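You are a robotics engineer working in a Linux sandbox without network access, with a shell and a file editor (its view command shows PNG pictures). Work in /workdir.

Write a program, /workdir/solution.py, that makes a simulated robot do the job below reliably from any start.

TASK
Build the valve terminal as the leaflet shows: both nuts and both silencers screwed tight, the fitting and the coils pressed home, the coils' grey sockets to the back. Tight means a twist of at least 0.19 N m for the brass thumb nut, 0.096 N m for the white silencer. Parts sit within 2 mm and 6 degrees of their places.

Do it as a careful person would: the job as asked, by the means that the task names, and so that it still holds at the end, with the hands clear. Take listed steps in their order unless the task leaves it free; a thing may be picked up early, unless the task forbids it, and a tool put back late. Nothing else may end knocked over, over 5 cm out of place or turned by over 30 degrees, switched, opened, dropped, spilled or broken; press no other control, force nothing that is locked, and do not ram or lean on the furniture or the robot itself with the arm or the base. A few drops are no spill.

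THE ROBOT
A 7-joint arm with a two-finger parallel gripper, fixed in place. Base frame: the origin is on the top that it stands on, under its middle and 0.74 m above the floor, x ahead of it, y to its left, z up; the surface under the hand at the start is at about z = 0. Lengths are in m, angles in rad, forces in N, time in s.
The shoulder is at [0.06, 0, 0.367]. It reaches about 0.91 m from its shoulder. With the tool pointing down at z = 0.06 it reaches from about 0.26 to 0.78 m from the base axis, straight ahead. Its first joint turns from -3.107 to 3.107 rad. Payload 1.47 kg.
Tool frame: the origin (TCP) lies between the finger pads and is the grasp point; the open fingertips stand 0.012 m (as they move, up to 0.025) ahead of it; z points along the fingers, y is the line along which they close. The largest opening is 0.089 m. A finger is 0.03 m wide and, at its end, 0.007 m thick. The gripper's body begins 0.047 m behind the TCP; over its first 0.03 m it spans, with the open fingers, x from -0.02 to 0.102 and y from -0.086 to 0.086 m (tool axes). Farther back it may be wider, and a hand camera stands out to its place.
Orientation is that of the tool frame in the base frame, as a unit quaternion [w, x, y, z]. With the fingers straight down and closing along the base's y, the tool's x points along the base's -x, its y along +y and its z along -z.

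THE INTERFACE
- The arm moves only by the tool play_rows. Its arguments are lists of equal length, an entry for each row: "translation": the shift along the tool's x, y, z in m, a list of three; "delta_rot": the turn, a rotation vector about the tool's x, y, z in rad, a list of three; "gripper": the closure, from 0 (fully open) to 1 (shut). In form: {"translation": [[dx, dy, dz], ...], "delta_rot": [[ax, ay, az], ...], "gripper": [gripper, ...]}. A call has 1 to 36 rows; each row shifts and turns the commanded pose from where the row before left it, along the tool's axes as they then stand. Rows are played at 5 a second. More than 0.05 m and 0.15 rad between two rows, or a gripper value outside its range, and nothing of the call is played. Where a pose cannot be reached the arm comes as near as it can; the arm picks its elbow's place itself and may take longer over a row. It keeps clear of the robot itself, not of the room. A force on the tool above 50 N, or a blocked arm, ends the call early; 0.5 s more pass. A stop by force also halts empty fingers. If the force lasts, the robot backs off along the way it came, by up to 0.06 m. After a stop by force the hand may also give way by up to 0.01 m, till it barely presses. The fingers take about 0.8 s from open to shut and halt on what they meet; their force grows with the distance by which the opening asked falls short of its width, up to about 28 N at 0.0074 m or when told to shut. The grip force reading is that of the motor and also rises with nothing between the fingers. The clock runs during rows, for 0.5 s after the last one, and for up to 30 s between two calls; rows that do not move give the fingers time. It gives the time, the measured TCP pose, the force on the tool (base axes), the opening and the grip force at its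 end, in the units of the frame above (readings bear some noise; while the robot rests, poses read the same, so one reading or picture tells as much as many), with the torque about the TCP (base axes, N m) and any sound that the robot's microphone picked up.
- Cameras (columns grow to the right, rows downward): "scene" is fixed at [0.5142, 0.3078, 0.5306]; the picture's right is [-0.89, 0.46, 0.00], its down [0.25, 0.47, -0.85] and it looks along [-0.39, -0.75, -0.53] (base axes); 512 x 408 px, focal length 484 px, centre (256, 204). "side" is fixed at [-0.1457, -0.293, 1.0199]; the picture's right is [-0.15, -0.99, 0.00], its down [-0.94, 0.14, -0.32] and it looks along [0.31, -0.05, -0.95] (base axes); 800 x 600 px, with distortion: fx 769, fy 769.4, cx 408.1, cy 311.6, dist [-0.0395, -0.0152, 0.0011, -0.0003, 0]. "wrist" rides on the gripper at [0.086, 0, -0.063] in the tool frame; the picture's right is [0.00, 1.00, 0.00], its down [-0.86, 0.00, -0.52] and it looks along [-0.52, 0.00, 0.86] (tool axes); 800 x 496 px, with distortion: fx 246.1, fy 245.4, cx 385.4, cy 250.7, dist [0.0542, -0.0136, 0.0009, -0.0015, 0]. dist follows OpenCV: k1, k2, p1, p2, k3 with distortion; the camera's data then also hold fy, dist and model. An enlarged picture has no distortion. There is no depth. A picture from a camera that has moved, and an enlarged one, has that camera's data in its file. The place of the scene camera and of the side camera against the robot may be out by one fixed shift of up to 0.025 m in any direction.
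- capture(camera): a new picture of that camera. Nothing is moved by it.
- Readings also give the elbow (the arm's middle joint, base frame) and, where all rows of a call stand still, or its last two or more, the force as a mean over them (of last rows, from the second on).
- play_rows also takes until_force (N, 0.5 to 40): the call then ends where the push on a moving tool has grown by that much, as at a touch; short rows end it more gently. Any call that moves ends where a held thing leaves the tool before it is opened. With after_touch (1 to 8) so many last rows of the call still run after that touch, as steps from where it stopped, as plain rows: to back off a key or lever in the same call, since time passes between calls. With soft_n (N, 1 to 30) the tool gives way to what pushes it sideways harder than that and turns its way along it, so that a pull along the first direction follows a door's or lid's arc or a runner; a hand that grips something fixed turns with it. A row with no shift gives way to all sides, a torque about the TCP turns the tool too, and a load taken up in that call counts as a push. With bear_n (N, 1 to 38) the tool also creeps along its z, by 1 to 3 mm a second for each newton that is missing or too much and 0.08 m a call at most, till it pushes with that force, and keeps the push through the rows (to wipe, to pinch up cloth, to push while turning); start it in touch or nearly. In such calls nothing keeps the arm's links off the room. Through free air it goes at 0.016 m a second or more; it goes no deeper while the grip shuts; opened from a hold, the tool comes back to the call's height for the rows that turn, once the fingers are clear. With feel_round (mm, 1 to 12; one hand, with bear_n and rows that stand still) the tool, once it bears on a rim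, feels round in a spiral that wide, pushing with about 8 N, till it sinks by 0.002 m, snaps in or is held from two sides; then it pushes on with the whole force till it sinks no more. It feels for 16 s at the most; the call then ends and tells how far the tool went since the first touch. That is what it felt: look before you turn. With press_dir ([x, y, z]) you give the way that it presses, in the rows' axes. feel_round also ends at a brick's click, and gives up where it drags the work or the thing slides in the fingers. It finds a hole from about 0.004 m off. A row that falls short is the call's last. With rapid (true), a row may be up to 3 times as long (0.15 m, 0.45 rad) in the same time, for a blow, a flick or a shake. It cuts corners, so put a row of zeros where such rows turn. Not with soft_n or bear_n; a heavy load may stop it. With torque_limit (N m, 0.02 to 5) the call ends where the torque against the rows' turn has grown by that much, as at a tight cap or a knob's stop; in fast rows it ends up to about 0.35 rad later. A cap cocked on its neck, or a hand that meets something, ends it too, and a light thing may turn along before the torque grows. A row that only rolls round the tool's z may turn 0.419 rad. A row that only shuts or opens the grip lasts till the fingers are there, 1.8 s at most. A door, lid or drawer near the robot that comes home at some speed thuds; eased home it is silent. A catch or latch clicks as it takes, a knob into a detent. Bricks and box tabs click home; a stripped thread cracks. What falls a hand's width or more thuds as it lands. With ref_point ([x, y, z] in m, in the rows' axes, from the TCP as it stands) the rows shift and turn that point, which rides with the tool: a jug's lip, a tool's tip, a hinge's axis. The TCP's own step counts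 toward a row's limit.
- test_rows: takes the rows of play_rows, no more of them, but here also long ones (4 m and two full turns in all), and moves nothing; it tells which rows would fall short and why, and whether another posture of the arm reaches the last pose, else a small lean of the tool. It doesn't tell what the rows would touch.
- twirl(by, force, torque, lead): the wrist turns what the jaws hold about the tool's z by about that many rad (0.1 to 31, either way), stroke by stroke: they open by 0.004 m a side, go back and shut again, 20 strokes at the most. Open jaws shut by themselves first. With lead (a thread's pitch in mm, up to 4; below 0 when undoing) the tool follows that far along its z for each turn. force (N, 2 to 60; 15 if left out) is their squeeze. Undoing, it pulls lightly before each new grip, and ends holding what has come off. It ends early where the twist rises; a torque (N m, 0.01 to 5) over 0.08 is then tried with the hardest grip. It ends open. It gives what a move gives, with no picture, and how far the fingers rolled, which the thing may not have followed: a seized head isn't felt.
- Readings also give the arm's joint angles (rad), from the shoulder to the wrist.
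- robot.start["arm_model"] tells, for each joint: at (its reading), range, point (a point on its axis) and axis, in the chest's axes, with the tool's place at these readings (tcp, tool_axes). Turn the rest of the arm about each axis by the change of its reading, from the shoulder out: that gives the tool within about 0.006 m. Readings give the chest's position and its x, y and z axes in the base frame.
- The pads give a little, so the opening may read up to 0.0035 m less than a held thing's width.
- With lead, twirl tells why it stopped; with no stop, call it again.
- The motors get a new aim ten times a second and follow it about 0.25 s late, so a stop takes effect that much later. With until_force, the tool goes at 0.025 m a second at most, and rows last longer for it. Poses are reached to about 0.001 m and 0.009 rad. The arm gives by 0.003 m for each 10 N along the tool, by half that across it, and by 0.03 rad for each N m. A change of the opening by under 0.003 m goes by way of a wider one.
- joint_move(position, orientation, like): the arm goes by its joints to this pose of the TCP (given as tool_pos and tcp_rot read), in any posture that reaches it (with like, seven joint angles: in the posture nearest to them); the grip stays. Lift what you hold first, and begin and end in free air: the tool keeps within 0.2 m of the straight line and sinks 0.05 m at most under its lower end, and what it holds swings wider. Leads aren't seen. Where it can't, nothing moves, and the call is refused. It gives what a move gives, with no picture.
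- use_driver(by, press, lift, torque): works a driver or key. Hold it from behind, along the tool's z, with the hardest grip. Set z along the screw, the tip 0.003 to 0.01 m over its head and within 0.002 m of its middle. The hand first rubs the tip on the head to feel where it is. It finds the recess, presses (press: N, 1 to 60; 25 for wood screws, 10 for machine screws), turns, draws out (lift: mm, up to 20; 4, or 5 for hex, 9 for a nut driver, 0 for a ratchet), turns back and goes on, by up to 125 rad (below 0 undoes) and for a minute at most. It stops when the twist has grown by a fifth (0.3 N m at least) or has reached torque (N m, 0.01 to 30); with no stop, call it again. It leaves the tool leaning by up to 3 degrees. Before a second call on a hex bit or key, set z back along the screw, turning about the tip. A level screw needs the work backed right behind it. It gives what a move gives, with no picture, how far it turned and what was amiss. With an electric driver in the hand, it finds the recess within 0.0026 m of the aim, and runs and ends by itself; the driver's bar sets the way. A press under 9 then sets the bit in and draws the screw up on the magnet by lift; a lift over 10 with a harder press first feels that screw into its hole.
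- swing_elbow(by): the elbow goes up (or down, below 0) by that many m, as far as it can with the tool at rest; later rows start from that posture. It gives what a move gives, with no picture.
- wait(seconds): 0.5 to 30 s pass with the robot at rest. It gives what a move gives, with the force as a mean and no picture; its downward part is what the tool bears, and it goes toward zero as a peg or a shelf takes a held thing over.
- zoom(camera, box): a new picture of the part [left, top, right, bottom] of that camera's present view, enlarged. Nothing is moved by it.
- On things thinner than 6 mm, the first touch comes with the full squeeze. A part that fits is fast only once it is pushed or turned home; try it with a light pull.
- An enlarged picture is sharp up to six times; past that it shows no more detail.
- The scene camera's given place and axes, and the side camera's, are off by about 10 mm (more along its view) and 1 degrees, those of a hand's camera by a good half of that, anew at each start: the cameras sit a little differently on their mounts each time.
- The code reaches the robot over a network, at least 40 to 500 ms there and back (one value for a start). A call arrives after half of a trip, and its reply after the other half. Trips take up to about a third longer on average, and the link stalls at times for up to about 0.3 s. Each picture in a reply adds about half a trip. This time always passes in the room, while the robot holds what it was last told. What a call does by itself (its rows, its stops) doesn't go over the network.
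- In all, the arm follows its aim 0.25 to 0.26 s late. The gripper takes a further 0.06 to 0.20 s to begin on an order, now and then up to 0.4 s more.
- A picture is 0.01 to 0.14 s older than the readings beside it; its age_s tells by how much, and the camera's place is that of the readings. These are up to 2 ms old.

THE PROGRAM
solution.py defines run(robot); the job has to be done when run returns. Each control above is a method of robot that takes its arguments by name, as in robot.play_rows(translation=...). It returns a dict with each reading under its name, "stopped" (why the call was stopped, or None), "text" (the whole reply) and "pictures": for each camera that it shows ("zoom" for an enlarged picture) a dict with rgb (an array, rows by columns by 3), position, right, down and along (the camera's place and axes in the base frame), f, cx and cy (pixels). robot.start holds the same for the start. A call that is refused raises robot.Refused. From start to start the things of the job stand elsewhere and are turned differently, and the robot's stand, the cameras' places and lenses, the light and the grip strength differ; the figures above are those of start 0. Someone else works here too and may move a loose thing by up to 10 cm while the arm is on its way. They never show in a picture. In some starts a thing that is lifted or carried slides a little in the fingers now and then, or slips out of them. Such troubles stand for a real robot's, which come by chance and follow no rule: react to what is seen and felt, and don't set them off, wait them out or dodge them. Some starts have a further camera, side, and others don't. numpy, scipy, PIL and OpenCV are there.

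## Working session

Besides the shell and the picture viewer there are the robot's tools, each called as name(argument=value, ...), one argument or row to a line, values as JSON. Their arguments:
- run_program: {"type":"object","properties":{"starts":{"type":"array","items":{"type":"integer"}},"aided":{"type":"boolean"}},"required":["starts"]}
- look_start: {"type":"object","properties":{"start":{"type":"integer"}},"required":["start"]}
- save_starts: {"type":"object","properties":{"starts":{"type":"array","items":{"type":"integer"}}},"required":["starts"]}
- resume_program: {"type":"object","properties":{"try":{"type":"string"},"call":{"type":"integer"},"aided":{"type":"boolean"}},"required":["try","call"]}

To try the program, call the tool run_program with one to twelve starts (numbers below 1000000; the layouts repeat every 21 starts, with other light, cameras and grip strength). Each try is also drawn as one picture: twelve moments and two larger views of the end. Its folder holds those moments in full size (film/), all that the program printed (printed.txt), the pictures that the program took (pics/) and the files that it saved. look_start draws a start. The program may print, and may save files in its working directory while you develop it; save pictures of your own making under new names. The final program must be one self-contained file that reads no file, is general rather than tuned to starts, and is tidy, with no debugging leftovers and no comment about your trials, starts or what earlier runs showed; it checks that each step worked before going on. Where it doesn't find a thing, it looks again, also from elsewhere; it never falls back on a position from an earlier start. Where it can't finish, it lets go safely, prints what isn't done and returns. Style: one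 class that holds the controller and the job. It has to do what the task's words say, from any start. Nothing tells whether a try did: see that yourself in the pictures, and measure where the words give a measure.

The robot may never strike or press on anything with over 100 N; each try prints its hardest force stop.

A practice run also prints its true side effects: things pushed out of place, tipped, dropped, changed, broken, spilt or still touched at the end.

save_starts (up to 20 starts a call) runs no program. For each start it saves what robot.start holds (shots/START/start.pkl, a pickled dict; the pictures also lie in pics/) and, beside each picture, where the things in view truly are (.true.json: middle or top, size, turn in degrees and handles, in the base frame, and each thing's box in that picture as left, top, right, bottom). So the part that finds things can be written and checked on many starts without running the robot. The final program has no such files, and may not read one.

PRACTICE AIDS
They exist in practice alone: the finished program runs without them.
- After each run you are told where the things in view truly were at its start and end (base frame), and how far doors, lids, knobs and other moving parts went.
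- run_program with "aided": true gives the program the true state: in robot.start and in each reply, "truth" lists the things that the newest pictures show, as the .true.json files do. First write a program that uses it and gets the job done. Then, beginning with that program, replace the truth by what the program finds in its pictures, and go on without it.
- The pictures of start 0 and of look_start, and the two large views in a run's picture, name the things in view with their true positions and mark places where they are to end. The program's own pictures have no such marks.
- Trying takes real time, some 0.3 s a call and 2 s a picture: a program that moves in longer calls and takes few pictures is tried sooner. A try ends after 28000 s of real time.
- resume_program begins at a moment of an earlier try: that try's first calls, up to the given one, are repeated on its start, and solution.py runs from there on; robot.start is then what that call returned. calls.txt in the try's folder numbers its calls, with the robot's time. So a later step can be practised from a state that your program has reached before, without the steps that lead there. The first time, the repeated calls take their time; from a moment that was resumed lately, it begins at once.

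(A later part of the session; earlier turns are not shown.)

```bash
cd /workdir; cat dev/src/70_build.py; cat dev/dbg.py dev/t_all.py dev/u.py dev/ed.py mk.sh
```

```text
    # Assembling

    def manifold_in(self, view):
        """The manifold's pose as this view shows it, which takes up what is left of the camera's error."""
        others = self.things(self.manifold)
        if self.held:
            others.append(body(self.held.solids, view.hand @ self.held.grip))
        pose, support = fit(self.manifold, [view], others, (1, 1, 1, .001, .001, .003), reaches=(1.8, 1.2, .8, .6))
        self.note('seat', (inv(self.manifold.pose) @ pose)[:3, 3], turn_of(inv(self.manifold.pose) @ pose) * 1e3, support, view=view, pose=pose, name='manifold') if self.held else None
        return pose if support > .3 else self.manifold.pose

    def line_up(self, at):
        """Brings the held part just above its seat, by a picture of both.

        Gives the seat, the hand's pose for when the part will be home, and the room that the fingers have there.
        """
        held, kind = self.held, KINDS[self.held.name]
        lift = kind.entry - kind.seated
        for _ in range(3):
            grip = held.grip
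            askew = kind.torque and (abs(grip[0, 3]) > 1.5 or grip[2, 2] > -.9992)
            seating = None if askew else self.seating(self.relief(), held.name, at, grip, held.hold.width)
            if seating is None:
                break
            seat, room = seating
            hover = raised(self.manifold.pose @ seat @ inv(grip), lift + 8)
            if norm(self.aim - hover) > 12 and not self.travel(hover):
                raise RuntimeError('the seat could not be reached')
            self.glide(hover[:3, 3], step=4, until_force=6)
            view = self.follow_slip()
            if held.grip is grip:
                home = self.manifold_in(view) @ seat @ inv(grip)
                self.settle(raised(home, lift + 1.5))
                return seat, home, room
            self.rise(15)
        raise RuntimeError(f'the {held.name} cannot be put on as it sits in the fingers')

    def feel_round(self, force):
        """Feels round on a rim for the seat; tells whether the part sank in or is held from two sides."""
        caught = self.stay(5, bear_n=force, feel_round=3, press_dir=(-self.aim[2, :3]).tolist())['stopped']
        self.note('FELT', (self.tool() - self.aim)[:3, 3], caught)
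        self.aim = self.tool()
        self.check_hold()
        return bool(caught)

    def insert(self, at):
        """Starts the held part into its seat, and gives what line_up gives."""
        kind = KINDS[self.held.name]
        for _ in range(3):
            seat, home, room = self.line_up(at)
            rim, entered = (home[2, 3] + height - kind.seated for height in (kind.entry, kind.entered))
            self.rise(entered - 2 - .3 * kind.push - self.aim[2, 3], step=.7, until_force=kind.push)
            self.note('depth', rim - self.tool()[2, 3], 'need', rim - entered, (self.tool() - home)[:2, 3], self.reading['ft_force'])
            if self.tool()[2, 3] > entered and self.feel_round(kind.push + 1):
                entered = rim - .7
            if self.tool()[2, 3] > entered:
                self.rise(entered - 3 - self.aim[2, 3], step=.7, until_force=2)
            if self.tool()[2, 3] <= entered:
                return seat, home, room
            self.rise(rim + 8 - self.aim[2, 3])
        raise RuntimeError(f'the {self.held.name} would not go into its seat')

    def put_on(self, name, at):
        """Fetches a part and pushes it on. A threaded one is only started, and stays in the fingers."""
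        kind = KINDS[name]
        self.fetch(name, at)
        self.snapped = False
        seat, home, room = self.insert(at)
        if not kind.torque:
            self.rise(min(home[2, 3] - 2 - self.aim[2, 3], 0), step=1.5, until_force=7)
            self.note('pushed', self.tool()[2, 3] - home[2, 3], self.reading['ft_force'], self.snapped)
            self.release(room)
        self.mounted.append(Record(name=name, solids=kind.solids, pose=self.manifold.pose @ seat, at=at,
                                   home=home[:3, 3], height=self.tool()[2, 3] - home[2, 3], tight=False))

    def stroke(self, home, torque, most=STROKE):
        """Screws on, keeping the camera away from the arm, and rolls back; tells whether the torque was reached."""
        outward = azimuth_of(home)
        by = float(np.clip(wrap(yaw_of(self.aim) - outward) + STROKE / 2, .5, most))
        reply = self.call('twirl', by=by, lead=1, torque=torque, force=20)
        self.note('twirl', torque, self.tool()[:3, 3] - home, self.gap(), reply['text'].split('\n')[12:], brief='stopped' not in reply['text'] and 'nothing' not in reply['text'])
        self.aim, self.opening = self.tool(), self.gap() - 3.6
        if 'nothing' in reply['text'] or 'its limit' in reply['text']:
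            self.open_to(32)
            raise RuntimeError('the part could not be turned')
        back = wrap(outward - yaw_of(self.aim)) + STROKE / 2
        rows = int(abs(back) / .4) + 1
        self.play([[0, 0, 0]] * rows, [[0, 0, -back / rows]] * rows)
        self.aim = hand_frame(home + UP * max(self.aim[2, 3] - home[2], -.6), outward + STROKE / 2)
        if norm((self.tool() - self.aim)[:3, 3]) > .9:
            self.settle(self.aim, .6)
        return 'torque asked for' in reply['text']

    def screw(self, part):
        """Turns a started part down till it is tight. Fingers too weak for the torque are asked for a little less."""
        kind = KINDS[part.name]
        if not self.held:
            hand = hand_frame(part.home + UP * part.height, azimuth_of(part.home) + STROKE / 2)
            self.open_to(kind.pinches[0].width + 9)
            if not self.travel(raised(hand, 35)):
                raise RuntimeError(f'the {part.name} could not be reached')
            self.lower_to(raised(hand, 35))
            self.settle(raised(hand, 35), .6)
            self.lower_to(hand)
        self.held = None
        for share in [1] * (4 + int(part.height * 2 * np.pi / STROKE)) + [.92, .92, .86, .86]:
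            part.tight = self.stroke(part.home, share * kind.torque)
            if part.tight:
                self.stroke(part.home, 1.12 * kind.torque, most=1.2)
                break

    def height_seen(self, part):
        """Rises and looks: how far a part stands above its place, or None if the picture does not show it there."""
        self.rise(35)
        view = self.look_at(part)
        place = self.manifold_in(view) @ inv(self.manifold.pose) @ part.pose
        freedom = .1, .1, 2, .01, .01, .01 if KINDS[part.name].period else 0
        pose, support = best_of(fit(body(part.solids, raised(place, by)), [view], self.things(self.manifold, part),
                                    freedom, crosswise=True) for by in (0, 3, 7))
        self.note('VERIFY', part.name, (inv(place) @ pose)[:3, 3], turn_of(inv(place) @ pose) * 57.3, support, view=view, pose=pose, name=part.name)
        return (pose - place)[2, 3] if support > .42 and (inv(place) @ pose)[2, 2] > .998 else None

    def height_felt(self, part, force):
        """Presses on a part with the fingertips: how far it then stands above its place."""
        top = max(solid.corners[:, 2].max() for solid in part.solids if np.ptp(solid.corners[:, 0]) > 12)
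        relief = self.relief()
        yaws = sorted(yaw_of(part.pose) + np.arange(4) * np.pi / 2,
                      key=lambda yaw: abs(wrap(yaw - azimuth_of(part.pose[:3, 3]))))
        for gap, offset, yaw in product((0, 14), (0, -8), yaws):
            hand = hand_frame(moved(part.pose, (0, offset, top + tip_ahead(gap))), yaw)
            if self.hand_fits(relief, relief, raised(hand, 2.5), gap, 0, 2) and self.reachable(relief, hand, gap):
                self.open_to(gap)
                if self.travel(raised(hand, 12)):
                    break
        else:
            raise RuntimeError(f'the {part.name} could not be pressed home')
        if self.glide(hand[:3, 3] + 12 * UP, step=4, until_force=4):
            self.settle(raised(hand, 12), .8)
        self.rise(hand[2, 3] - 3 - .4 * force - self.aim[2, 3], step=1, until_force=force)
        height = self.tool()[2, 3] - hand[2, 3]
        self.note('PRESSED', part.name, height, self.reading['ft_force'], self.snapped)
        self.rise(30)
        return height

    def measure(self, part):
        """Finds how far a part stands above its place: by sight, and in doubt by pressing on it."""
        kind = KINDS[part.name]
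        height = self.height_seen(part)
        if height is None or abs(height) > 1.3 or (kind.snaps and not self.snapped):
            height = self.height_felt(part, 32 if kind.snaps else 10)
        part.height = height

    def mount_part(self, name, at):
        """Does what is left to do of one step of the leaflet, and checks that the part is home."""
        kind = KINDS[name]
        if self.held:
            self.set_down()
        if not any(part.name == name and part.at == at for part in self.mounted):
            self.put_on(name, at)
        part = self.mounted[-1]
        try:
            if kind.torque and not part.tight:
                self.screw(part)
        except RuntimeError as trouble:
            print(f'While screwing: {trouble}.')
        self.measure(part)
        if kind.torque and -1.7 < part.height < kind.entered - kind.seated + 1:
            part.tight &= part.height < 1.7
            if not part.tight:
                raise RuntimeError(f'the {name} is not tight')
        elif abs(part.height) > 1.7:
            self.mounted.pop()
            self.last_seen[name] = [part.pose[:2, 3]]
            if part.height > 0:
                self.loose.append(Record(name=name, solids=part.solids, pose=raised(part.pose, part.height)))
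            raise RuntimeError(f'the {name} is not home')

    def keep_trying(self, step, *arguments):
        """Repeats a step until it works; tells whether it did."""
        for _ in range(8):
            try:
                step(*arguments)
                return True
            except Exception as trouble:
                self.note('TROUBLE', trouble, '' if isinstance(trouble, RuntimeError) else traceback.format_exc())
                print(f'Trouble: {trouble}.')
        return False

    def let_go(self):
        """Leaves whatever is in the fingers on the table or right below, and takes the hand clear."""
        if self.held and not self.keep_trying(lambda: self.held and self.set_down()):
            self.rise(-self.aim[2, 3], step=3, until_force=4)
            self.release(5)
        self.rise(100)

    def build(self):
        steps = list(LEAFLET)
        if self.keep_trying(self.locate_manifold) and self.keep_trying(self.survey):
            while steps and self.keep_trying(self.mount_part, *steps[0]):
                steps.pop(0)
        self.keep_trying(self.let_go)
        print('Not done: ' + ', '.join(name for name, _ in steps) + '.' if steps else 'The valve terminal is built.')


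import pickle, time, traceback
np.set_printoptions(precision=2, suppress=True, linewidth=200)
LOG = []
def _note(self, *words, brief=False, **data):
    if words:
        line = f"[{self.reading['clock']:.0f}] " + ' '.join(str(round(float(w), 3) if isinstance(w, (float, np.floating)) else w) for w in words)
        with open('full.txt', 'a') as f: print(line, file=f)
        if not brief and words[0] not in ('guess', 'view'):
            with open('trace.txt', 'a') as f: print(line, file=f)
    if data:
        v = data.get('view')
        if v is not None: data['view'] = Record(**{k: (cv2.imencode('.jpg', x, [1, 97])[1] if k == 'rgb' else x) for k, x in vars(v).items() if k in ('rgb', 'focal', 'centre', 'given', 'pose', 'hand')}, gap=self.gap())
        LOG.append(dict(data, tag=words, clock=self.reading['clock'], loose=[(p.name, p.pose) for p in self.loose], mounted=[(p.name, p.pose) for p in self.mounted]))
ValveTerminalJob.note = _note
def _save(job):
    pickle.dump(dict(log=LOG, mount_error=job.mount_error, manifold=job.manifold and job.manifold.pose, grey=job.grey, table=job.table, clutter=np.packbits(job.clutter)), open('log.pkl', 'wb'))
def run(robot):
    job = ValveTerminalJob(robot); t=time.time()
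    try:
        job.build()
    except Exception:
        print(traceback.format_exc()[-500:])
    finally:
        _save(job); print('real', round(time.time()-t), 'cpu', round(time.process_time()))
import os; os.environ["OMP_NUM_THREADS"]=os.environ["OPENBLAS_NUM_THREADS"]="1"; os.environ["MALLOC_TRIM_THRESHOLD_"]="1000000000"
import sys,glob,pickle,json,time
sys.path.insert(0,'/workdir/dev')
exec(''.join(open(f).read() for f in sorted(glob.glob('/workdir/dev/src/*.py'))))
from v import sheet
np.set_printoptions(precision=2, suppress=True, linewidth=200)
def rundir(run,start=None): return sorted(glob.glob(f'/workdir/runs/{run:03d}_start{"*" if start is None else start}'))
def load(run,start=None):
    d=pickle.load(open((run if isinstance(run,str) else rundir(run,start)[0])+'/log.pkl','rb'))
    for e in d['log']:
        v=e.get('view')
        if v is not None:
            v.rgb=cv2.imdecode(v.rgb,1); v.size=np.array(v.rgb.shape[1::-1]); v.fingers=body(finger_solids(round(v.gap)),v.hand)
            v.smooth=np.log(cv2.GaussianBlur(v.rgb.astype(np.float32),(0,0),1)+20)
    return d
def ortho(views,M,xs,ys,z=0):
    G=lattice(ys[::-1],xs,[z])[:,[1,0,2]]; W=moved(M,G); best=np.full(len(G),1e9); out=np.zeros((len(G),3),np.uint8)
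    for v in views:
        px=project(v,W); d=norm(W[:,:2]-v.pose[:2,3],axis=1); k=inside(v,px)&(d<best)
        out[k]=sample(v.rgb,px.reshape(len(ys),len(xs),2)).reshape(-1,3)[k]; best[k]=d[k]
    return out.reshape(len(ys),len(xs),3)
def draw(view,things,others=(),gain=1.3,col=(255,0,0)):
    im=np.clip(view.rgb*gain,0,255).astype(np.uint8); eye=view.pose[:3,3]
    for t in things:
        P,_=contour(t,eye,1.); P=P[~covered(P,eye,[t,view.fingers,*others])]
        for u in project(view,P): cv2.circle(im,tuple(np.round(np.clip(u,-9,9999)*4).astype(int)),4,col,-1,shift=2)
    return im
def picview(f,mount_error=np.eye(4)):
    j=json.load(open(f[:-4]+'.json')); rgb=cv2.imread(f)[:,:,::-1].copy(); given=ValveTerminalJob.camera_of(j)
    mount=frame((86,0,-63),turn_of(np.array([[0,1,0],[-0.8559,0,-0.5172],[-0.5172,0,0.8559]]).T))
    return Record(rgb=rgb,focal=j['f'],centre=np.array([j['cx'],j['cy']]),smooth=np.log(cv2.GaussianBlur(rgb.astype(np.float32),(0,0),1)+20),given=given,pose=given@mount_error,fingers=body(finger_solids(89),given@inv(mount)))
import lay
KIND={'green seal plate':'plate','clamp bar':'bar','black solenoid coil':'coil','brass thumb nut':'nut','white silencer':'silencer','blue supply fitting':'fitting','seal rest':'rest','fitting holder':'holder'}
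def true_parts(s):
    out=[]
    for t in lay.truth(s):
        k=KIND.get(t['name'],t['name'])
        if k in KINDS:
            P=level(t['centre'][0]*1e3,t['centre'][1]*1e3,t['foot_top_z'][0]*1e3,np.radians(t['yaw']))
            if k=='coil': P=P@frame((0,-5,0))
            if not any(o.kind==k and norm(o.pose-P)<5 for o in out): out.append(Record(kind=k,name=k,tilt=t.get('tilt'),solids=KINDS[k].solids,pose=P))
    return out

def offline(d,verbose=False):
    j=ValveTerminalJob.__new__(ValveTerminalJob); M=d['manifold']; j.manifold=body(MANIFOLD+MANIFOLD_TRIM,M); j.stand=body(STAND,np.eye(4)); j.loose=[]; j.mounted=[]; j.held=None; j.hunches=[]; j.last_seen={}
    j.chart=level(*CHART_ORIGIN)@inv(M); j.clutter=np.ones(CHART_SIZE[::-1],bool); j.N=[]
    G=lattice(np.arange(-110,110,4.),np.arange(-28,28,4.),[30])
    j.grey=np.median([np.median(hues(sample(e['view'].rgb,project(e['view'],moved(e['pose'],G))[None]))[0],0) for e in d['log'] if e['tag'][0]=='cal'],0)
    j.V=[e['view'] for e in d['log'] if e['tag'][0]=='scan' and e['view']]
    j.table=np.median(np.concatenate([hues(v.rgb[::8,::8]).reshape(-1,3) for v in j.V]),0)
    j.note=lambda *w,**k:(j.N.append(w),verbose and print(*[round(float(x),2) if isinstance(x,(float,np.floating)) else x for x in w]))
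    return j
def grade(j,s):
    T=true_parts(s); out=[]
    for p in j.loose:
        m=moved(p.pose,middle_of(p.solids)); c=[t for t in T if t.name==p.name]
        if not c: continue
        t=min(c,key=lambda t:norm(t.pose[:2,3]-m[:2])); per=KINDS[p.name].period
        e=norm((m-(t.pose[:3,3] if t.tilt else moved(t.pose,middle_of(t.solids))))[:2]); a=abs(np.degrees((yaw_of(p.pose)-yaw_of(t.pose)+per/2)%per-per/2)) if per else 0; tl=np.degrees(np.arccos(np.clip(p.pose[2,2],-1,1)))
        if e>4 or a>4 or tl>5 or t.tilt: out.append(f'{p.name} e{e:.0f} a{a:.0f} tilt{tl:.0f}/{t.tilt}')
    return out+['MISSING '+k for k in KINDS if len(j.parts(k))<KINDS[k].count]
def load(run,start=None):
    d=pickle.load(open((run if isinstance(run,str) else rundir(run,start)[0])+'/log.pkl','rb'))
    for e in d['log']:
        v=e.get('view')
        if v is not None:
            v.rgb=cv2.imdecode(v.rgb,1); v.size=np.array(v.rgb.shape[1::-1]); v.fingers=body(finger_solids(round(v.gap)),v.hand)
            v.smooth=np.log(cv2.GaussianBlur(v.rgb.astype(np.float32),(0,0),1)+20)
    return d
def rejob(d,s,e=None,verbose=True):
    """offline job in the state of log entry e"""
    class R: pass
    r=R(); r.start=pickle.load(open(f'/workdir/shots/{s%21 if s%21<20 else 0}/start.pkl','rb')); j=ValveTerminalJob(r); M=d['manifold']
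    j.manifold=body(MANIFOLD+MANIFOLD_TRIM,M); j.chart=level(*CHART_ORIGIN)@inv(M); j.grey,j.table=d['grey'],d['table']; j.N=[]
    j.clutter=np.unpackbits(d['clutter'])[:CHART_SIZE[0]*CHART_SIZE[1]].reshape(CHART_SIZE[::-1])>0
    e=e or d['log'][-1]
    j.loose,j.mounted=([Record(name=n,solids=KINDS[n].solids,pose=p) for n,p in e[k]] for k in('loose','mounted'))
    j.note=lambda *w,**k:(j.N.append(w),verbose and w[0]!='view' and print(*[round(float(x),2) if isinstance(x,(float,np.floating)) else x for x in w]))
    return j
def shown(e,crop=None,size=(440,273)):
    v=e['view']; things=[body(MANIFOLD if e.get('name','manifold')=='manifold' else KINDS[e['name']].solids,e['pose'])] if 'pose' in e else [body(KINDS[n].solids,p) for n,p in e['loose']]
    im=draw(v,things)
    if crop and 'pose' in e:
        c=project(v,moved(e['pose'],middle_of(things[0].solids))); im=cv2.getRectSubPix(im,(crop,crop*size[1]//size[0]),tuple(map(float,c)))
    im=cv2.resize(im,size,interpolation=cv2.INTER_AREA); cv2.putText(im,f"{e['clock']:.0f} {e['tag'][0]} {e.get('name','')}",(4,14),0,.5,(255,255,0),1); return im
def grid(ims,cols=3,out='/workdir/tmp/a.png'):
    ims=list(ims); ims+=[ims[0]*0]*(-len(ims)%cols); cv2.imwrite(out,np.vstack([np.hstack(ims[i:i+cols]) for i in range(0,len(ims),cols)])[:,:,::-1])
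import glob
def sub(old,new,count=1):
    hits=[f for f in sorted(glob.glob('/workdir/dev/src/*.py')) if old in open(f).read()]
    n=sum(open(f).read().count(old) for f in hits)
    assert n==count or (count==0 and n), (n,old[:80])
    for f in hits:
        s=open(f).read().replace(old,new); open(f,'w').write(s)
def redef(name,new):
    """replace a whole def (top-level or method)"""
    import re
    for f in sorted(glob.glob('/workdir/dev/src/*.py')):
        s=open(f).read(); m=re.search(r'^( *)def '+name+r'\(',s,re.M)
        if m:
            ind=len(m.group(1)); rest=s[m.end():]
            e=re.search(r'\n\n+ {0,%d}[^\s]'%ind,rest)
            end=m.end()+(e.start()+1 if e else len(rest))
            open(f,'w').write(s[:m.start()]+new.strip('\n')+'\n'+s[end:] if new.strip() else s[:m.start()]+s[end:].lstrip('\n')); return
    raise KeyError(name)
#!/bin/bash
# usage: mk.sh tailfile
cd /workdir; cat dev/src/*.py > dev/core.py; cat dev/core.py dev/dbg.py dev/$1 > solution.py; python3 -m py_compile solution.py && wc -l dev/core.py
```

```bash
cd /workdir; grep -n "" runs/024_start4/trace.txt | sed -n 28,62p | cut -c1-260; echo; for r in 022 024; do for d in runs/${r}_start*; do grep -hE "held|steady|slid" $d/trace.txt | awk '/held/{n=$3; if(n=="blue"||n=="red"||n=="yellow")n="valve"} /steady/{print n, $3}' ; done; done | sort | awk '{a[$1]=a[$1]" "$2} END{for(k in a)print k":"a[k]}'
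```

```text
28:[104] near fitting [-0.78  0.2  -1.25] 0.828
29:[110] held fitting [-10.99  -0.    38.46] gap 14.7
30:[118] steady 0.929
31:[118] seat [-0.02  0.51  0.13] [-0.04 -0.6   0.26] 0.698
32:[124] depth 8.558 need 3.5 [ 0.36 -0.16] [-1.2, 2.9, 1.1]
33:[125] pushed 0.342 [-0.4, 2.6, 3.3] False
34:[129] VERIFY fitting [-0.    0.01  1.43] [0.07 0.   0.  ] 0.925
35:[143] > play_rows [ 490.01 -109.46   73.81] [-2.5, 0.5, 3.3] 0.2 stopped in row 25: the force on the tool changed by as much as was asked; the commanded pose now lies on the row's line, as far along as the tool got ['heard: snap']
36:[143] PRESSED fitting -0.186 [-2.5, 0.5, 3.3] True
37:[149] inspect silencer [ 582.86 -402.29   -0.  ] 0.87
38:[149] plan silencer -9.948 -1 pitch 0.0 roll 0 side 0 room 7 width 19.7
39:[156] near silencer [ 0.05  0.06 -0.02] 0.778
40:[166] held silencer [-0.13 -0.   36.93] gap 20.1
41:[173] steady 0.73
42:[173] seat [-0.03  0.09 -0.33] [-0.02 -0.01  0.11] 0.769
43:[178] depth 4.286 need 2.4 [-0.56  0.33] [0.4, -1.1, 0.2]
44:[267] twirl 0.14 [-0.66  0.13  0.51] 29.5 ['fingers rolled: 0.559', 'strokes: 2', 'stopped: the twist at the wrist rose to the torque asked for']
45:[279] twirl 0.157 [-0.46  0.23  0.31] 29.4 ['fingers rolled: 0.035', 'strokes: 2', 'stopped: the twist at the wrist rose to the torque asked for']
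46:[282] VERIFY silencer [-0.01 -0.01 -0.33] [-0.04  0.03  0.  ] 0.703
47:[287] inspect silencer [ 718.96 -499.41    0.  ] 0.864
48:[287] plan silencer 2.93 0 pitch 33.0 roll 0 side 0 room 7 width 19.7
49:[296] near silencer [-0.07  0.02  0.02] 0.595
50:[304] held silencer [-8.58 -0.   34.91] gap 19.9
51:[309] steady 0.671
52:[318] set down silencer [ 401.16 -366.17   -0.16] 1.0
53:[324] inspect silencer [ 400.56 -365.95    0.  ] 0.872
54:[324] plan silencer -9.986 -1 pitch 0.0 roll 0 side 0 room 7 width 19.7
55:[330] near silencer [ 0.04  0.05 -0.11] 0.799
56:[341] held silencer [-0.48  0.   36.94] gap 19.9
57:[347] steady 0.727
58:[347] seat [-0.06  0.38  0.13] [ 0.13  0.06 -1.13] 0.619
59:[356] depth 2.631 need 2.4 [ 0.41 -0.22] [-2.6, -1.1, -0.3]
60:[368] twirl 0.14 [ 0.11 -0.02  5.37] 0.0 ['fingers rolled: 0.0', 'strokes: 0', 'stopped: the jaws are shut, and hold nothing']
61:[371] VERIFY silencer [-0.   -0.   -0.04] [-0.01  0.01 -0.  ] 0.245
62:[383] PRESSED silencer -7.105 [-0.6, -0.7, 0.1] False

nut: 0.89 0.902 0.91 0.912 0.913 0.915 0.916 0.921 0.925 0.935 0.944 0.949 0.953 0.974
fitting: 0.702 0.77 0.774 0.843 0.858 0.86 0.862 0.874 0.876 0.879 0.89 0.929
plate: 0.478 0.588 0.604 0.624 0.66 0.689 0.709 0.723 0.727 0.742 0.76 0.761 0.773 0.795 0.834 0.861 0.87 0.883 0.913 0.963
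-2.874: 0.0 0.088 0.092 0.151 0.166 0.174 0.178 0.307 0.356
silencer: 0.428 0.461 0.469 0.49 0.492 0.513 0.514 0.533 0.549 0.552 0.559 0.559 0.569 0.574 0.574 0.582 0.583 0.585 0.586 0.588 0.589 0.59 0.59 0.592 0.594 0.597 0.597 0.597 0.599 0.6 0.601 0.603 0.606 0.606 0.606 0.609 0.61 0.611 0.612 0.613 0.614 0.615 0.617 0.618 0.622 0.623 0.63 0.63 0.63 0.631 0.632 0.632 0.634 0.635 0.638 0.638 0.645 0.646 0.648 0.649 0.651 0.652 0.657 0.659 0.661 0.661 0.664 0.669 0.671 0.678 0.687 0.695 0.697 0.7 0.702 0.702 0.706 0.721 0.725 0.725 0.727 0.727 0.73 0.735 0.745 0.752 0.753 0.755 0.788
valve: 0.159 0.31 0.413 0.49 0.592 0.594 0.601 0.61 0.629 0.663 0.672 0.691 0.693 0.694 0.711 0.715 0.728 0.73 0.743 0.745
coil: 0.344 0.675 0.697 0.7 0.701 0.703 0.708 0.714 0.781 0.836 0.895 0.933 0.95 0.95 0.95 0.958 0.962 0.975
bar: 0.092 0.396 0.554 0.679 0.724 0.884
```

```bash
cd /workdir; for d in runs/024_start*; do echo $d; grep -hE "depth|FELT|held|twirl" $d/trace.txt | grep -A3 -E "held (silencer|nut)" | grep -E "depth|FELT" | cut -c1-170; done; grep -B3 -A12 "FELT" runs/024_start11/full.txt | cut -c1-200 | tail -60
```

```text
runs/024_start11
[184] depth 4.404 need 2.4 [0.46 0.08] [-0.4, -1.0, -1.2]
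[356] depth 3.795 need 2.4 [-0.03 -0.07] [-0.5, -0.5, 1.1]
[1072] depth 1.675 need 2.0 [0.09 0.27] [0.5, 1.3, 0.0]
[1076] FELT [ 0.16  0.21 -0.2 ] stopped in row 5: it sank and bears again, or is held from two sides; the commanded pose is now the measured one
[1283] depth 1.389 need 2.0 [ 0.07 -1.41] [0.8, -1.8, 0.6]
[1300] FELT [-0.43 -0.33 -1.3 ] None
runs/024_start14
[243] depth 3.769 need 2.4 [ 0.2  -0.15] [0.2, 1.0, -0.1]
[401] depth 4.256 need 2.4 [ 0.36 -0.16] [0.9, -0.5, 0.5]
[852] depth 1.503 need 2.0 [ 0.07 -0.38] [0.6, 0.4, -0.2]
[858] FELT [ 0.24  0.17 -0.2 ] stopped in row 5: it sank and bears again, or is held from two sides; the commanded pose is now the measured one
[1085] depth 2.175 need 2.0 [-0.29 -0.04] [0.3, -0.6, 0.9]
runs/024_start16
[178] depth 3.404 need 2.4 [ 0.5  -0.13] [-0.2, 0.1, -0.2]
[318] depth 3.8 need 2.4 [ 0.13 -0.63] [-0.1, 0.5, 0.6]
runs/024_start17
[174] depth 3.909 need 2.4 [-0.48  0.22] [0.1, 0.5, 0.4]
[312] depth 4.255 need 2.4 [ 0.09 -0.11] [-0.5, -0.7, 0.4]
runs/024_start19
[181] depth 4.709 need 2.4 [ 0.09 -0.42] [0.3, -1.4, 0.0]
[341] depth 3.494 need 2.4 [ 0.62 -0.81] [-0.3, -0.9, 0.7]
[749] depth 2.546 need 2.0 [-0.23  0.02] [-0.3, 3.6, -0.7]
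[1008] depth 1.878 need 2.0 [ 0.54 -0.55] [-0.2, -0.5, 0.3]
[1015] FELT [-0.26  0.05 -1.5 ] stopped in row 5: it sank and bears again, or is held from two sides; the commanded pose is now the measured one
runs/024_start4
[178] depth 4.286 need 2.4 [-0.56  0.33] [0.4, -1.1, 0.2]
[356] depth 2.631 need 2.4 [ 0.41 -0.22] [-2.6, -1.1, -0.3]
[977] > play_rows [ 250.02 -328.62   77.23] [-2.3, -1.2, 23.0] 58.0 None []
[977] depth -3.232 need 3.2 [ 0.66 -1.73] [-2.3, -1.2, 23.0]
[982] > play_rows [ 249.62 -332.12   71.63] [0.4, 0.4, 1.0] 58.0 stopped in row 5: it sank and bears again, or is held from two sides; the commanded pose is now the measured one []
[982] FELT [ 1.95 -9.58  5.23] stopped in row 5: it sank and bears again, or is held from two sides; the commanded pose is now the measured one
[983] > play_rows [ 249.42 -332.02   71.63] [-0.7, -0.2, 0.4] 58.0 stopped in row 3: the force on the tool changed by as much as was asked; the commanded pose now lies on the row's line, as far along 
[983] pushed 3.632 [-0.7, -0.2, 0.4] False
[985] > play_rows [ 249.52 -332.02   71.53] [0.9, -0.1, -0.2] 72.4 None []
[986] > play_rows [ 249.52 -332.02   71.53] [0.2, 0.3, -0.6] 72.4 None []
[987] > play_rows [ 247.92 -331.42  106.83] [0.8, -0.8, 0.9] 72.4 None []
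[987] > zoom [ 247.92 -331.42  106.83] [0.8, -0.8, 0.9] 72.4 None []
[987] VERIFY yellow valve [ 0.02 -0.02 -0.17] [-0.04 -0.04  0.03] 0.67
[988] > play_rows [ 248.3  -330.    128.96] [1.5, -0.8, -0.3] 72.4 None []
[990] > joint_move [  82.3  -313.4   129.46] [-0.7, -0.3, -0.8] 72.4 None []
[992] > play_rows [  81.4  -312.5   117.06] [0.2, 0.0, -0.5] 72.4 None []
[992] > zoom [  81.4  -312.5   117.06] [0.2, 0.0, -0.5] 72.4 None []
[992] view
--
[1072] > play_rows [ 236.   -226.84  116.64] [0.5, 1.3, 0.0] 24.8 stopped in row 7: the force on the tool changed by as much as was asked; the commanded pose now lies on the row's line, as far along a
[1072] depth 1.675 need 2.0 [0.09 0.27] [0.5, 1.3, 0.0]
[1076] > play_rows [ 236.1  -226.84  116.44] [0.3, 0.3, 0.0] 24.8 stopped in row 5: it sank and bears again, or is held from two sides; the commanded pose is now the measured one []
[1076] FELT [ 0.16  0.21 -0.2 ] stopped in row 5: it sank and bears again, or is held from two sides; the commanded pose is now the measured one
[1083] > twirl [ 236.5  -226.94  116.24] [0.3, 0.1, -0.3] 37.9 None []
[1083] twirl 0.225 [0.59 0.17 5.92] 37.9 ['fingers rolled: 1.396', 'strokes: 2']
[1085] > play_rows [ 237.2  -227.44  116.94] [-0.1, 0.1, 1.1] 34.7 None []
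[1086] > joint_move [ 236.1  -227.04  117.04] [1.1, 0.4, -0.1] 34.3 None []
[1086] miss [-0.19 -0.07 -0.8 ] [-2.79 -1.16  1.75]
[1094] > twirl [ 236.2  -227.54  115.54] [0.1, 0.1, 0.3] 37.5 None []
[1094] twirl 0.225 [ 0.29 -0.43  5.22] 37.5 ['fingers rolled: 2.793', 'strokes: 2']
[1096] > play_rows [ 235.9  -228.34  115.34] [0.1, 0.0, -0.2] 33.3 None []
[1097] > joint_move [ 236.4  -227.04  115.64] [0.6, -0.3, 0.6] 33.3 None []
[1097] miss [-0.49 -0.07 -0.1 ] [-2.79 -1.16  1.75]
[1105] > twirl [ 236.   -227.84  115.44] [-0.4, -0.1, 0.4] 37.6 None []
[1105] twirl 0.225 [ 0.09 -0.73  5.12] 37.6 ['fingers rolled: 2.793', 'strokes: 2']
--
[1283] > play_rows [ 236.98 -361.22  117.19] [0.8, -1.8, 0.6] 24.7 stopped in row 11: the force on the tool changed by as much as was asked; the commanded pose now lies on the row's line, as far along
[1283] depth 1.389 need 2.0 [ 0.07 -1.41] [0.8, -1.8, 0.6]
[1300] > play_rows [ 236.78 -360.02  115.89] [-9.9, -1.7, 6.2] 24.4 None []
[1300] FELT [-0.43 -0.33 -1.3 ] None
[1307] > twirl [ 242.38 -357.62  113.19] [-0.3, -0.2, -0.4] 37.8 None []
[1307] twirl 0.225 [5.47 2.19 2.61] 37.8 ['fingers rolled: 1.484', 'strokes: 2']
[1309] > play_rows [ 241.48 -356.22  112.79] [-0.1, -0.5, 1.2] 34.7 None []
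[1310] > joint_move [ 236.48 -360.02  112.79] [0.4, -0.4, -0.4] 34.7 None []
[1310] miss [0.43 0.21 0.4 ] [-1.45 -2.97 -1.08]
[1318] > twirl [ 236.08 -359.82  112.89] [-0.1, 0.2, -0.6] 37.6 None []
[1318] twirl 0.225 [-0.83 -0.01  2.31] 37.6 ['fingers rolled: 2.793', 'strokes: 2']
[1320] > play_rows [ 235.68 -360.12  112.39] [0.6, -0.3, 0.6] 33.7 None []
[1321] > joint_move [ 236.58 -360.32  113.19] [-0.1, -0.1, -0.3] 33.7 None []
[1321] miss [ 0.33  0.51 -0.3 ] [ 0.81 -4.66  0.9 ]
[1322] > joint_move [ 237.18 -359.22  112.59] [0.0, 0.5, -0.2] 33.7 None []
[1322] miss [-0.27 -0.59  0.3 ] [ 1.36  5.52 -1.08]
```

```bash
cd /workdir; awk -F'[][]' '$2>=935 && $2<=987' runs/024_start11/full.txt | grep -v -E "guess|view" | cut -c1-200; echo; awk -F'[][]' '$2>=347 && $2<=372' runs/024_start4/full.txt | grep -v -E "guess|view" | cut -c1-230
```

```text
[937] > joint_move [ 209.66 -194.46  116.91] [-0.8, -0.2, -0.1] 72.4 None []
[937] > zoom [ 209.66 -194.46  116.91] [-0.8, -0.2, -0.1] 72.4 None []
[937] inspect yellow valve [189.1  -49.73   0.03] 0.775
[937] plan yellow valve -7.714 -1 pitch -25.0 roll 0 side 0 room 7 width 58
[938] > play_rows [ 209.89 -194.27  116.72] [-0.2, 0.2, 0.4] 72.4 None []
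[942] > joint_move [194.99 -50.27 104.72] [-0.3, -0.4, 0.4] 72.4 None []
[944] > play_rows [195.59 -51.67  87.02] [1.3, -0.2, -0.4] 72.4 None []
[944] > zoom [195.59 -51.67  87.02] [1.3, -0.2, -0.4] 72.4 None []
[944] near yellow valve [-0.18  0.45 -0.39] 0.665
[945] > joint_move [195.21 -49.93  86.05] [0.3, 0.3, -0.3] 72.4 None []
[945] miss [ 0.13 -0.04 -0.03] [-3.66 -1.24 -0.97]
[948] > play_rows [195.51 -50.63  34.25] [0.2, 0.6, 0.4] 72.4 None []
[949] > joint_move [195.21 -50.43  32.45] [0.1, -0.2, -0.1] 72.4 None []
[949] miss [0.13 0.46 0.07] [-3.66 -1.24 -0.97]
[951] > play_rows [195.31 -50.53  32.55] [-0.1, -0.4, -0.3] 58.0 None []
[952] > play_rows [195.31 -50.53  32.55] [-0.6, 0.0, 0.8] 58.0 None []
[952] held yellow valve [ 8.09  0.   32.56] gap 58.0
[954] > play_rows [195.81 -51.23 140.35] [0.5, 0.9, -1.3] 58.0 None []
[956] > joint_move [ 249.21 -325.13  140.55] [-0.4, -0.6, -0.8] 58.0 None []
[960] > play_rows [ 249.61 -325.83   80.55] [-0.1, 0.2, -0.1] 58.0 None []
[960] > zoom [ 249.61 -325.83   80.55] [-0.1, 0.2, -0.1] 58.0 None []
[960] steady 0.159
[960] slid? [-4.64 -0.01  2.34] [  0.01 -12.05  -0.01] 0.515
[960] SLIP
[962] > play_rows [ 250.12 -324.65   95.07] [0.1, -0.3, -1.7] 58.0 None []
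[964] > play_rows [ 249.62 -322.35  146.17] [0.1, 0.3, -0.6] 58.0 None []
[965] > joint_move [ 250.12 -327.55  145.67] [0.5, -0.4, -0.2] 58.0 None []
[969] > play_rows [ 249.52 -327.45   81.17] [0.4, 0.5, -0.3] 58.0 None []
[969] > zoom [ 249.52 -327.45   81.17] [0.4, 0.5, -0.3] 58.0 None []
[969] steady 0.31
[969] slid? [-1.61  0.   -1.85] [-0.   -6.14  0.  ] 0.417
[969] seat [-0.26 -0.25  0.22] [ 0.03  0.01 -0.24] 0.682
[973] > joint_move [ 249.82 -327.92   78.23] [-1.3, -0.4, 3.2] 58.0 None []
[973] miss [-0.46  1.03 -2.73] [ 5.45 -2.26  4.36]
[973] > joint_move [ 249.92 -328.32   78.23] [-1.4, 0.6, 9.6] 58.0 None []
[973] miss [-0.56  1.43 -2.73] [ 3.88  1.16 -3.15]
[974] > joint_move [ 249.92 -328.22   78.13] [-1.6, -0.7, 12.9] 58.0 None []
[974] miss [-0.56  1.33 -2.63] [ 8.09 -0.25 -2.99]
[975] > joint_move [ 249.92 -328.52   77.73] [-1.7, -0.8, 19.1] 58.0 None []
[975] miss [-0.56  1.63 -2.23] [5.28 0.71 5.44]
[976] > joint_move [ 249.92 -328.62   77.63] [-1.7, -1.9, 21.3] 58.0 None []
[976] miss [-0.56  1.73 -2.13] [5.45 3.04 0.91]
[977] > play_rows [ 250.02 -328.62   77.23] [-2.3, -1.2, 23.0] 58.0 None []
[977] depth -3.232 need 3.2 [ 0.66 -1.73] [-2.3, -1.2, 23.0]
[982] > play_rows [ 249.62 -332.12   71.63] [0.4, 0.4, 1.0] 58.0 stopped in row 5: it sank and bears again, or is held from two sides; the commanded pose is now the measured one []
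[982] FELT [ 1.95 -9.58  5.23] stopped in row 5: it sank and bears again, or is held from two sides; the commanded pose is now the measured one
[983] > play_rows [ 249.42 -332.02   71.63] [-0.7, -0.2, 0.4] 58.0 stopped in row 3: the force on the tool changed by as much as was asked; the commanded pose now lies on the row's line, as far along 
[983] pushed 3.632 [-0.7, -0.2, 0.4] False
[985] > play_rows [ 249.52 -332.02   71.53] [0.9, -0.1, -0.2] 72.4 None []
[986] > play_rows [ 249.52 -332.02   71.53] [0.2, 0.3, -0.6] 72.4 None []
[987] > play_rows [ 247.92 -331.42  106.83] [0.8, -0.8, 0.9] 72.4 None []
[987] > zoom [ 247.92 -331.42  106.83] [0.8, -0.8, 0.9] 72.4 None []
[987] VERIFY yellow valve [ 0.02 -0.02 -0.17] [-0.04 -0.04  0.03] 0.67

[347] > play_rows [ 603.17 -241.77   74.34] [-0.5, -0.2, 0.9] 19.9 None []
[347] > zoom [ 603.17 -241.77   74.34] [-0.5, -0.2, 0.9] 19.9 None []
[347] steady 0.727
[347] seat [-0.06  0.38  0.13] [ 0.13  0.06 -1.13] 0.619
[349] > joint_move [ 602.72 -240.63   68.74] [0.0, -0.2, 0.1] 19.9 None []
[349] miss [-0.41 -0.48 -0.17] [ 2.76 -0.35  0.41]
[350] > joint_move [ 601.82 -242.23   68.44] [-0.1, -0.4, 0.6] 19.9 None []
[350] miss [0.49 1.12 0.13] [ 2.76 -0.35  0.41]
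[351] > joint_move [ 602.22 -240.53   68.04] [-0.4, 0.3, -0.4] 19.9 None []
[351] miss [ 0.09 -0.58  0.53] [ 2.76 -0.35 -1.53]
[352] > joint_move [ 601.82 -241.33   69.54] [0.0, 0.3, 0.0] 19.9 None []
[352] miss [ 0.49  0.22 -0.97] [-5.49 -0.34  0.41]
[352] > joint_move [ 602.82 -240.53   68.34] [0.5, 0.3, -0.5] 19.9 None []
[352] miss [-0.51 -0.58  0.23] [-5.49 -0.34 -1.53]
[356] > play_rows [ 602.72 -241.33   64.44] [-2.6, -1.1, -0.3] 19.9 stopped in row 11: the force on the tool changed by as much as was asked; the commanded pose now lies on the row's line, as far along as the tool got []
[356] depth 2.631 need 2.4 [ 0.41 -0.22] [-2.6, -1.1, -0.3]
[362] > twirl [ 603.82 -240.63   66.04] [-0.1, -0.4, -0.1] 29.8 None []
[362] twirl 0.14 [1.51 0.48 5.67] 29.8 ['fingers rolled: 1.326', 'strokes: 2']
[365] > play_rows [ 604.22 -239.93   65.94] [-0.5, -0.8, -0.8] 26.5 None []
[366] > joint_move [ 602.32 -241.23   65.64] [-0.2, -0.1, 0.3] 26.5 None []
[366] miss [-0.01  0.12  0.4 ] [-1.12  2.82  1.48]
[368] > twirl [ 602.42 -241.13   65.74] [0.1, -0.3, 0.5] 0.0 the jaws are shut, and hold nothing []
[368] twirl 0.14 [ 0.11 -0.02  5.37] 0.0 ['fingers rolled: 0.0', 'strokes: 0', 'stopped: the jaws are shut, and hold nothing']
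[370] > play_rows [ 602.42 -241.13   65.64] [-0.2, 0.4, -0.2] 32.0 None []
[371] > play_rows [ 602.42 -241.63  103.24] [0.2, 0.5, -0.7] 32.0 None []
[371] > zoom [ 602.42 -241.63  103.24] [0.2, 0.5, -0.7] 32.0 None []
[371] VERIFY silencer [-0.   -0.   -0.04] [-0.01  0.01 -0.  ] 0.245
```

```bash
cd /workdir; sed -n 63,85p runs/024_start4/trace.txt | cut -c1-300; grep -n -E "joint_move" runs/024_start4/calls.txt | tail -22 | head -8 | cut -c1-330; grep -E "refused" runs/02[24]_start*/trace.txt | grep -v "024_start4" | cut -c1-250 | head
```

```text
[384] TROUBLE the silencer is not home 
[393] found silencer 1.407 [652.62 -67.22   9.59] 0.012
[395] inspect silencer [652.32 -67.37  11.11] 0.804
[395] plan silencer 12.961 1 pitch 0.0 roll 0 side 0 room 7 width 19.7
[405] near silencer [-0.28  0.38  0.13] 0.666
[412] held silencer [15.57  0.   21.21] gap 19.6
[412] plan silencer 12.0 1 pitch 0.0 roll 0 side 0 room 7 width 19.7
[412] plan silencer 12.0 1 pitch 0.0 roll 0 side 0 room 7 width 19.7
[412] plan silencer 12.0 1 pitch 0.0 roll 0 side 0 room 7 width 19.7
[412] plan silencer 12.0 1 pitch 0.0 roll 0 side 0 room 7 width 19.7
[412] plan silencer 12.0 1 pitch 0.0 roll 0 side 0 room 7 width 19.7
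[412] plan silencer 12.0 1 pitch 0.0 roll 0 side 0 room 7 width 19.7
[412] plan silencer 12.0 1 pitch 0.0 roll 0 side 0 room 7 width 19.7
[412] plan silencer 12.0 1 pitch 0.0 roll 0 side 0 room 7 width 19.7
[412] plan silencer 12.0 1 pitch 0.0 roll 0 side 0 room 7 width 19.7
[412] plan silencer 5.821 0 pitch -33.0 roll 0 side 0 room 7 width 19.7
[420] steady 0.606
[427] set down silencer [481.81 111.48  10.69] -0.002
[433] inspect silencer [481.21 111.77   9.72] 0.779
[435] stereo silencer [481.3  111.88  12.17] 93.506 0.674
[435] plan silencer 5.02 0 pitch -33.0 roll 0 side 0 room 7 width 19.7
[446] near silencer [ 0.06  0.11 -1.56] 0.686
[453] held silencer [-14.   -0.   32.6] gap 19.9
150:150 344.0 s joint_move
153:153 348.8 s joint_move
154:154 349.7 s joint_move
155:155 350.6 s joint_move
156:156 351.5 s joint_move
157:157 352.4 s joint_move
161:161 365.7 s joint_move
168:168 376.0 s joint_move
```

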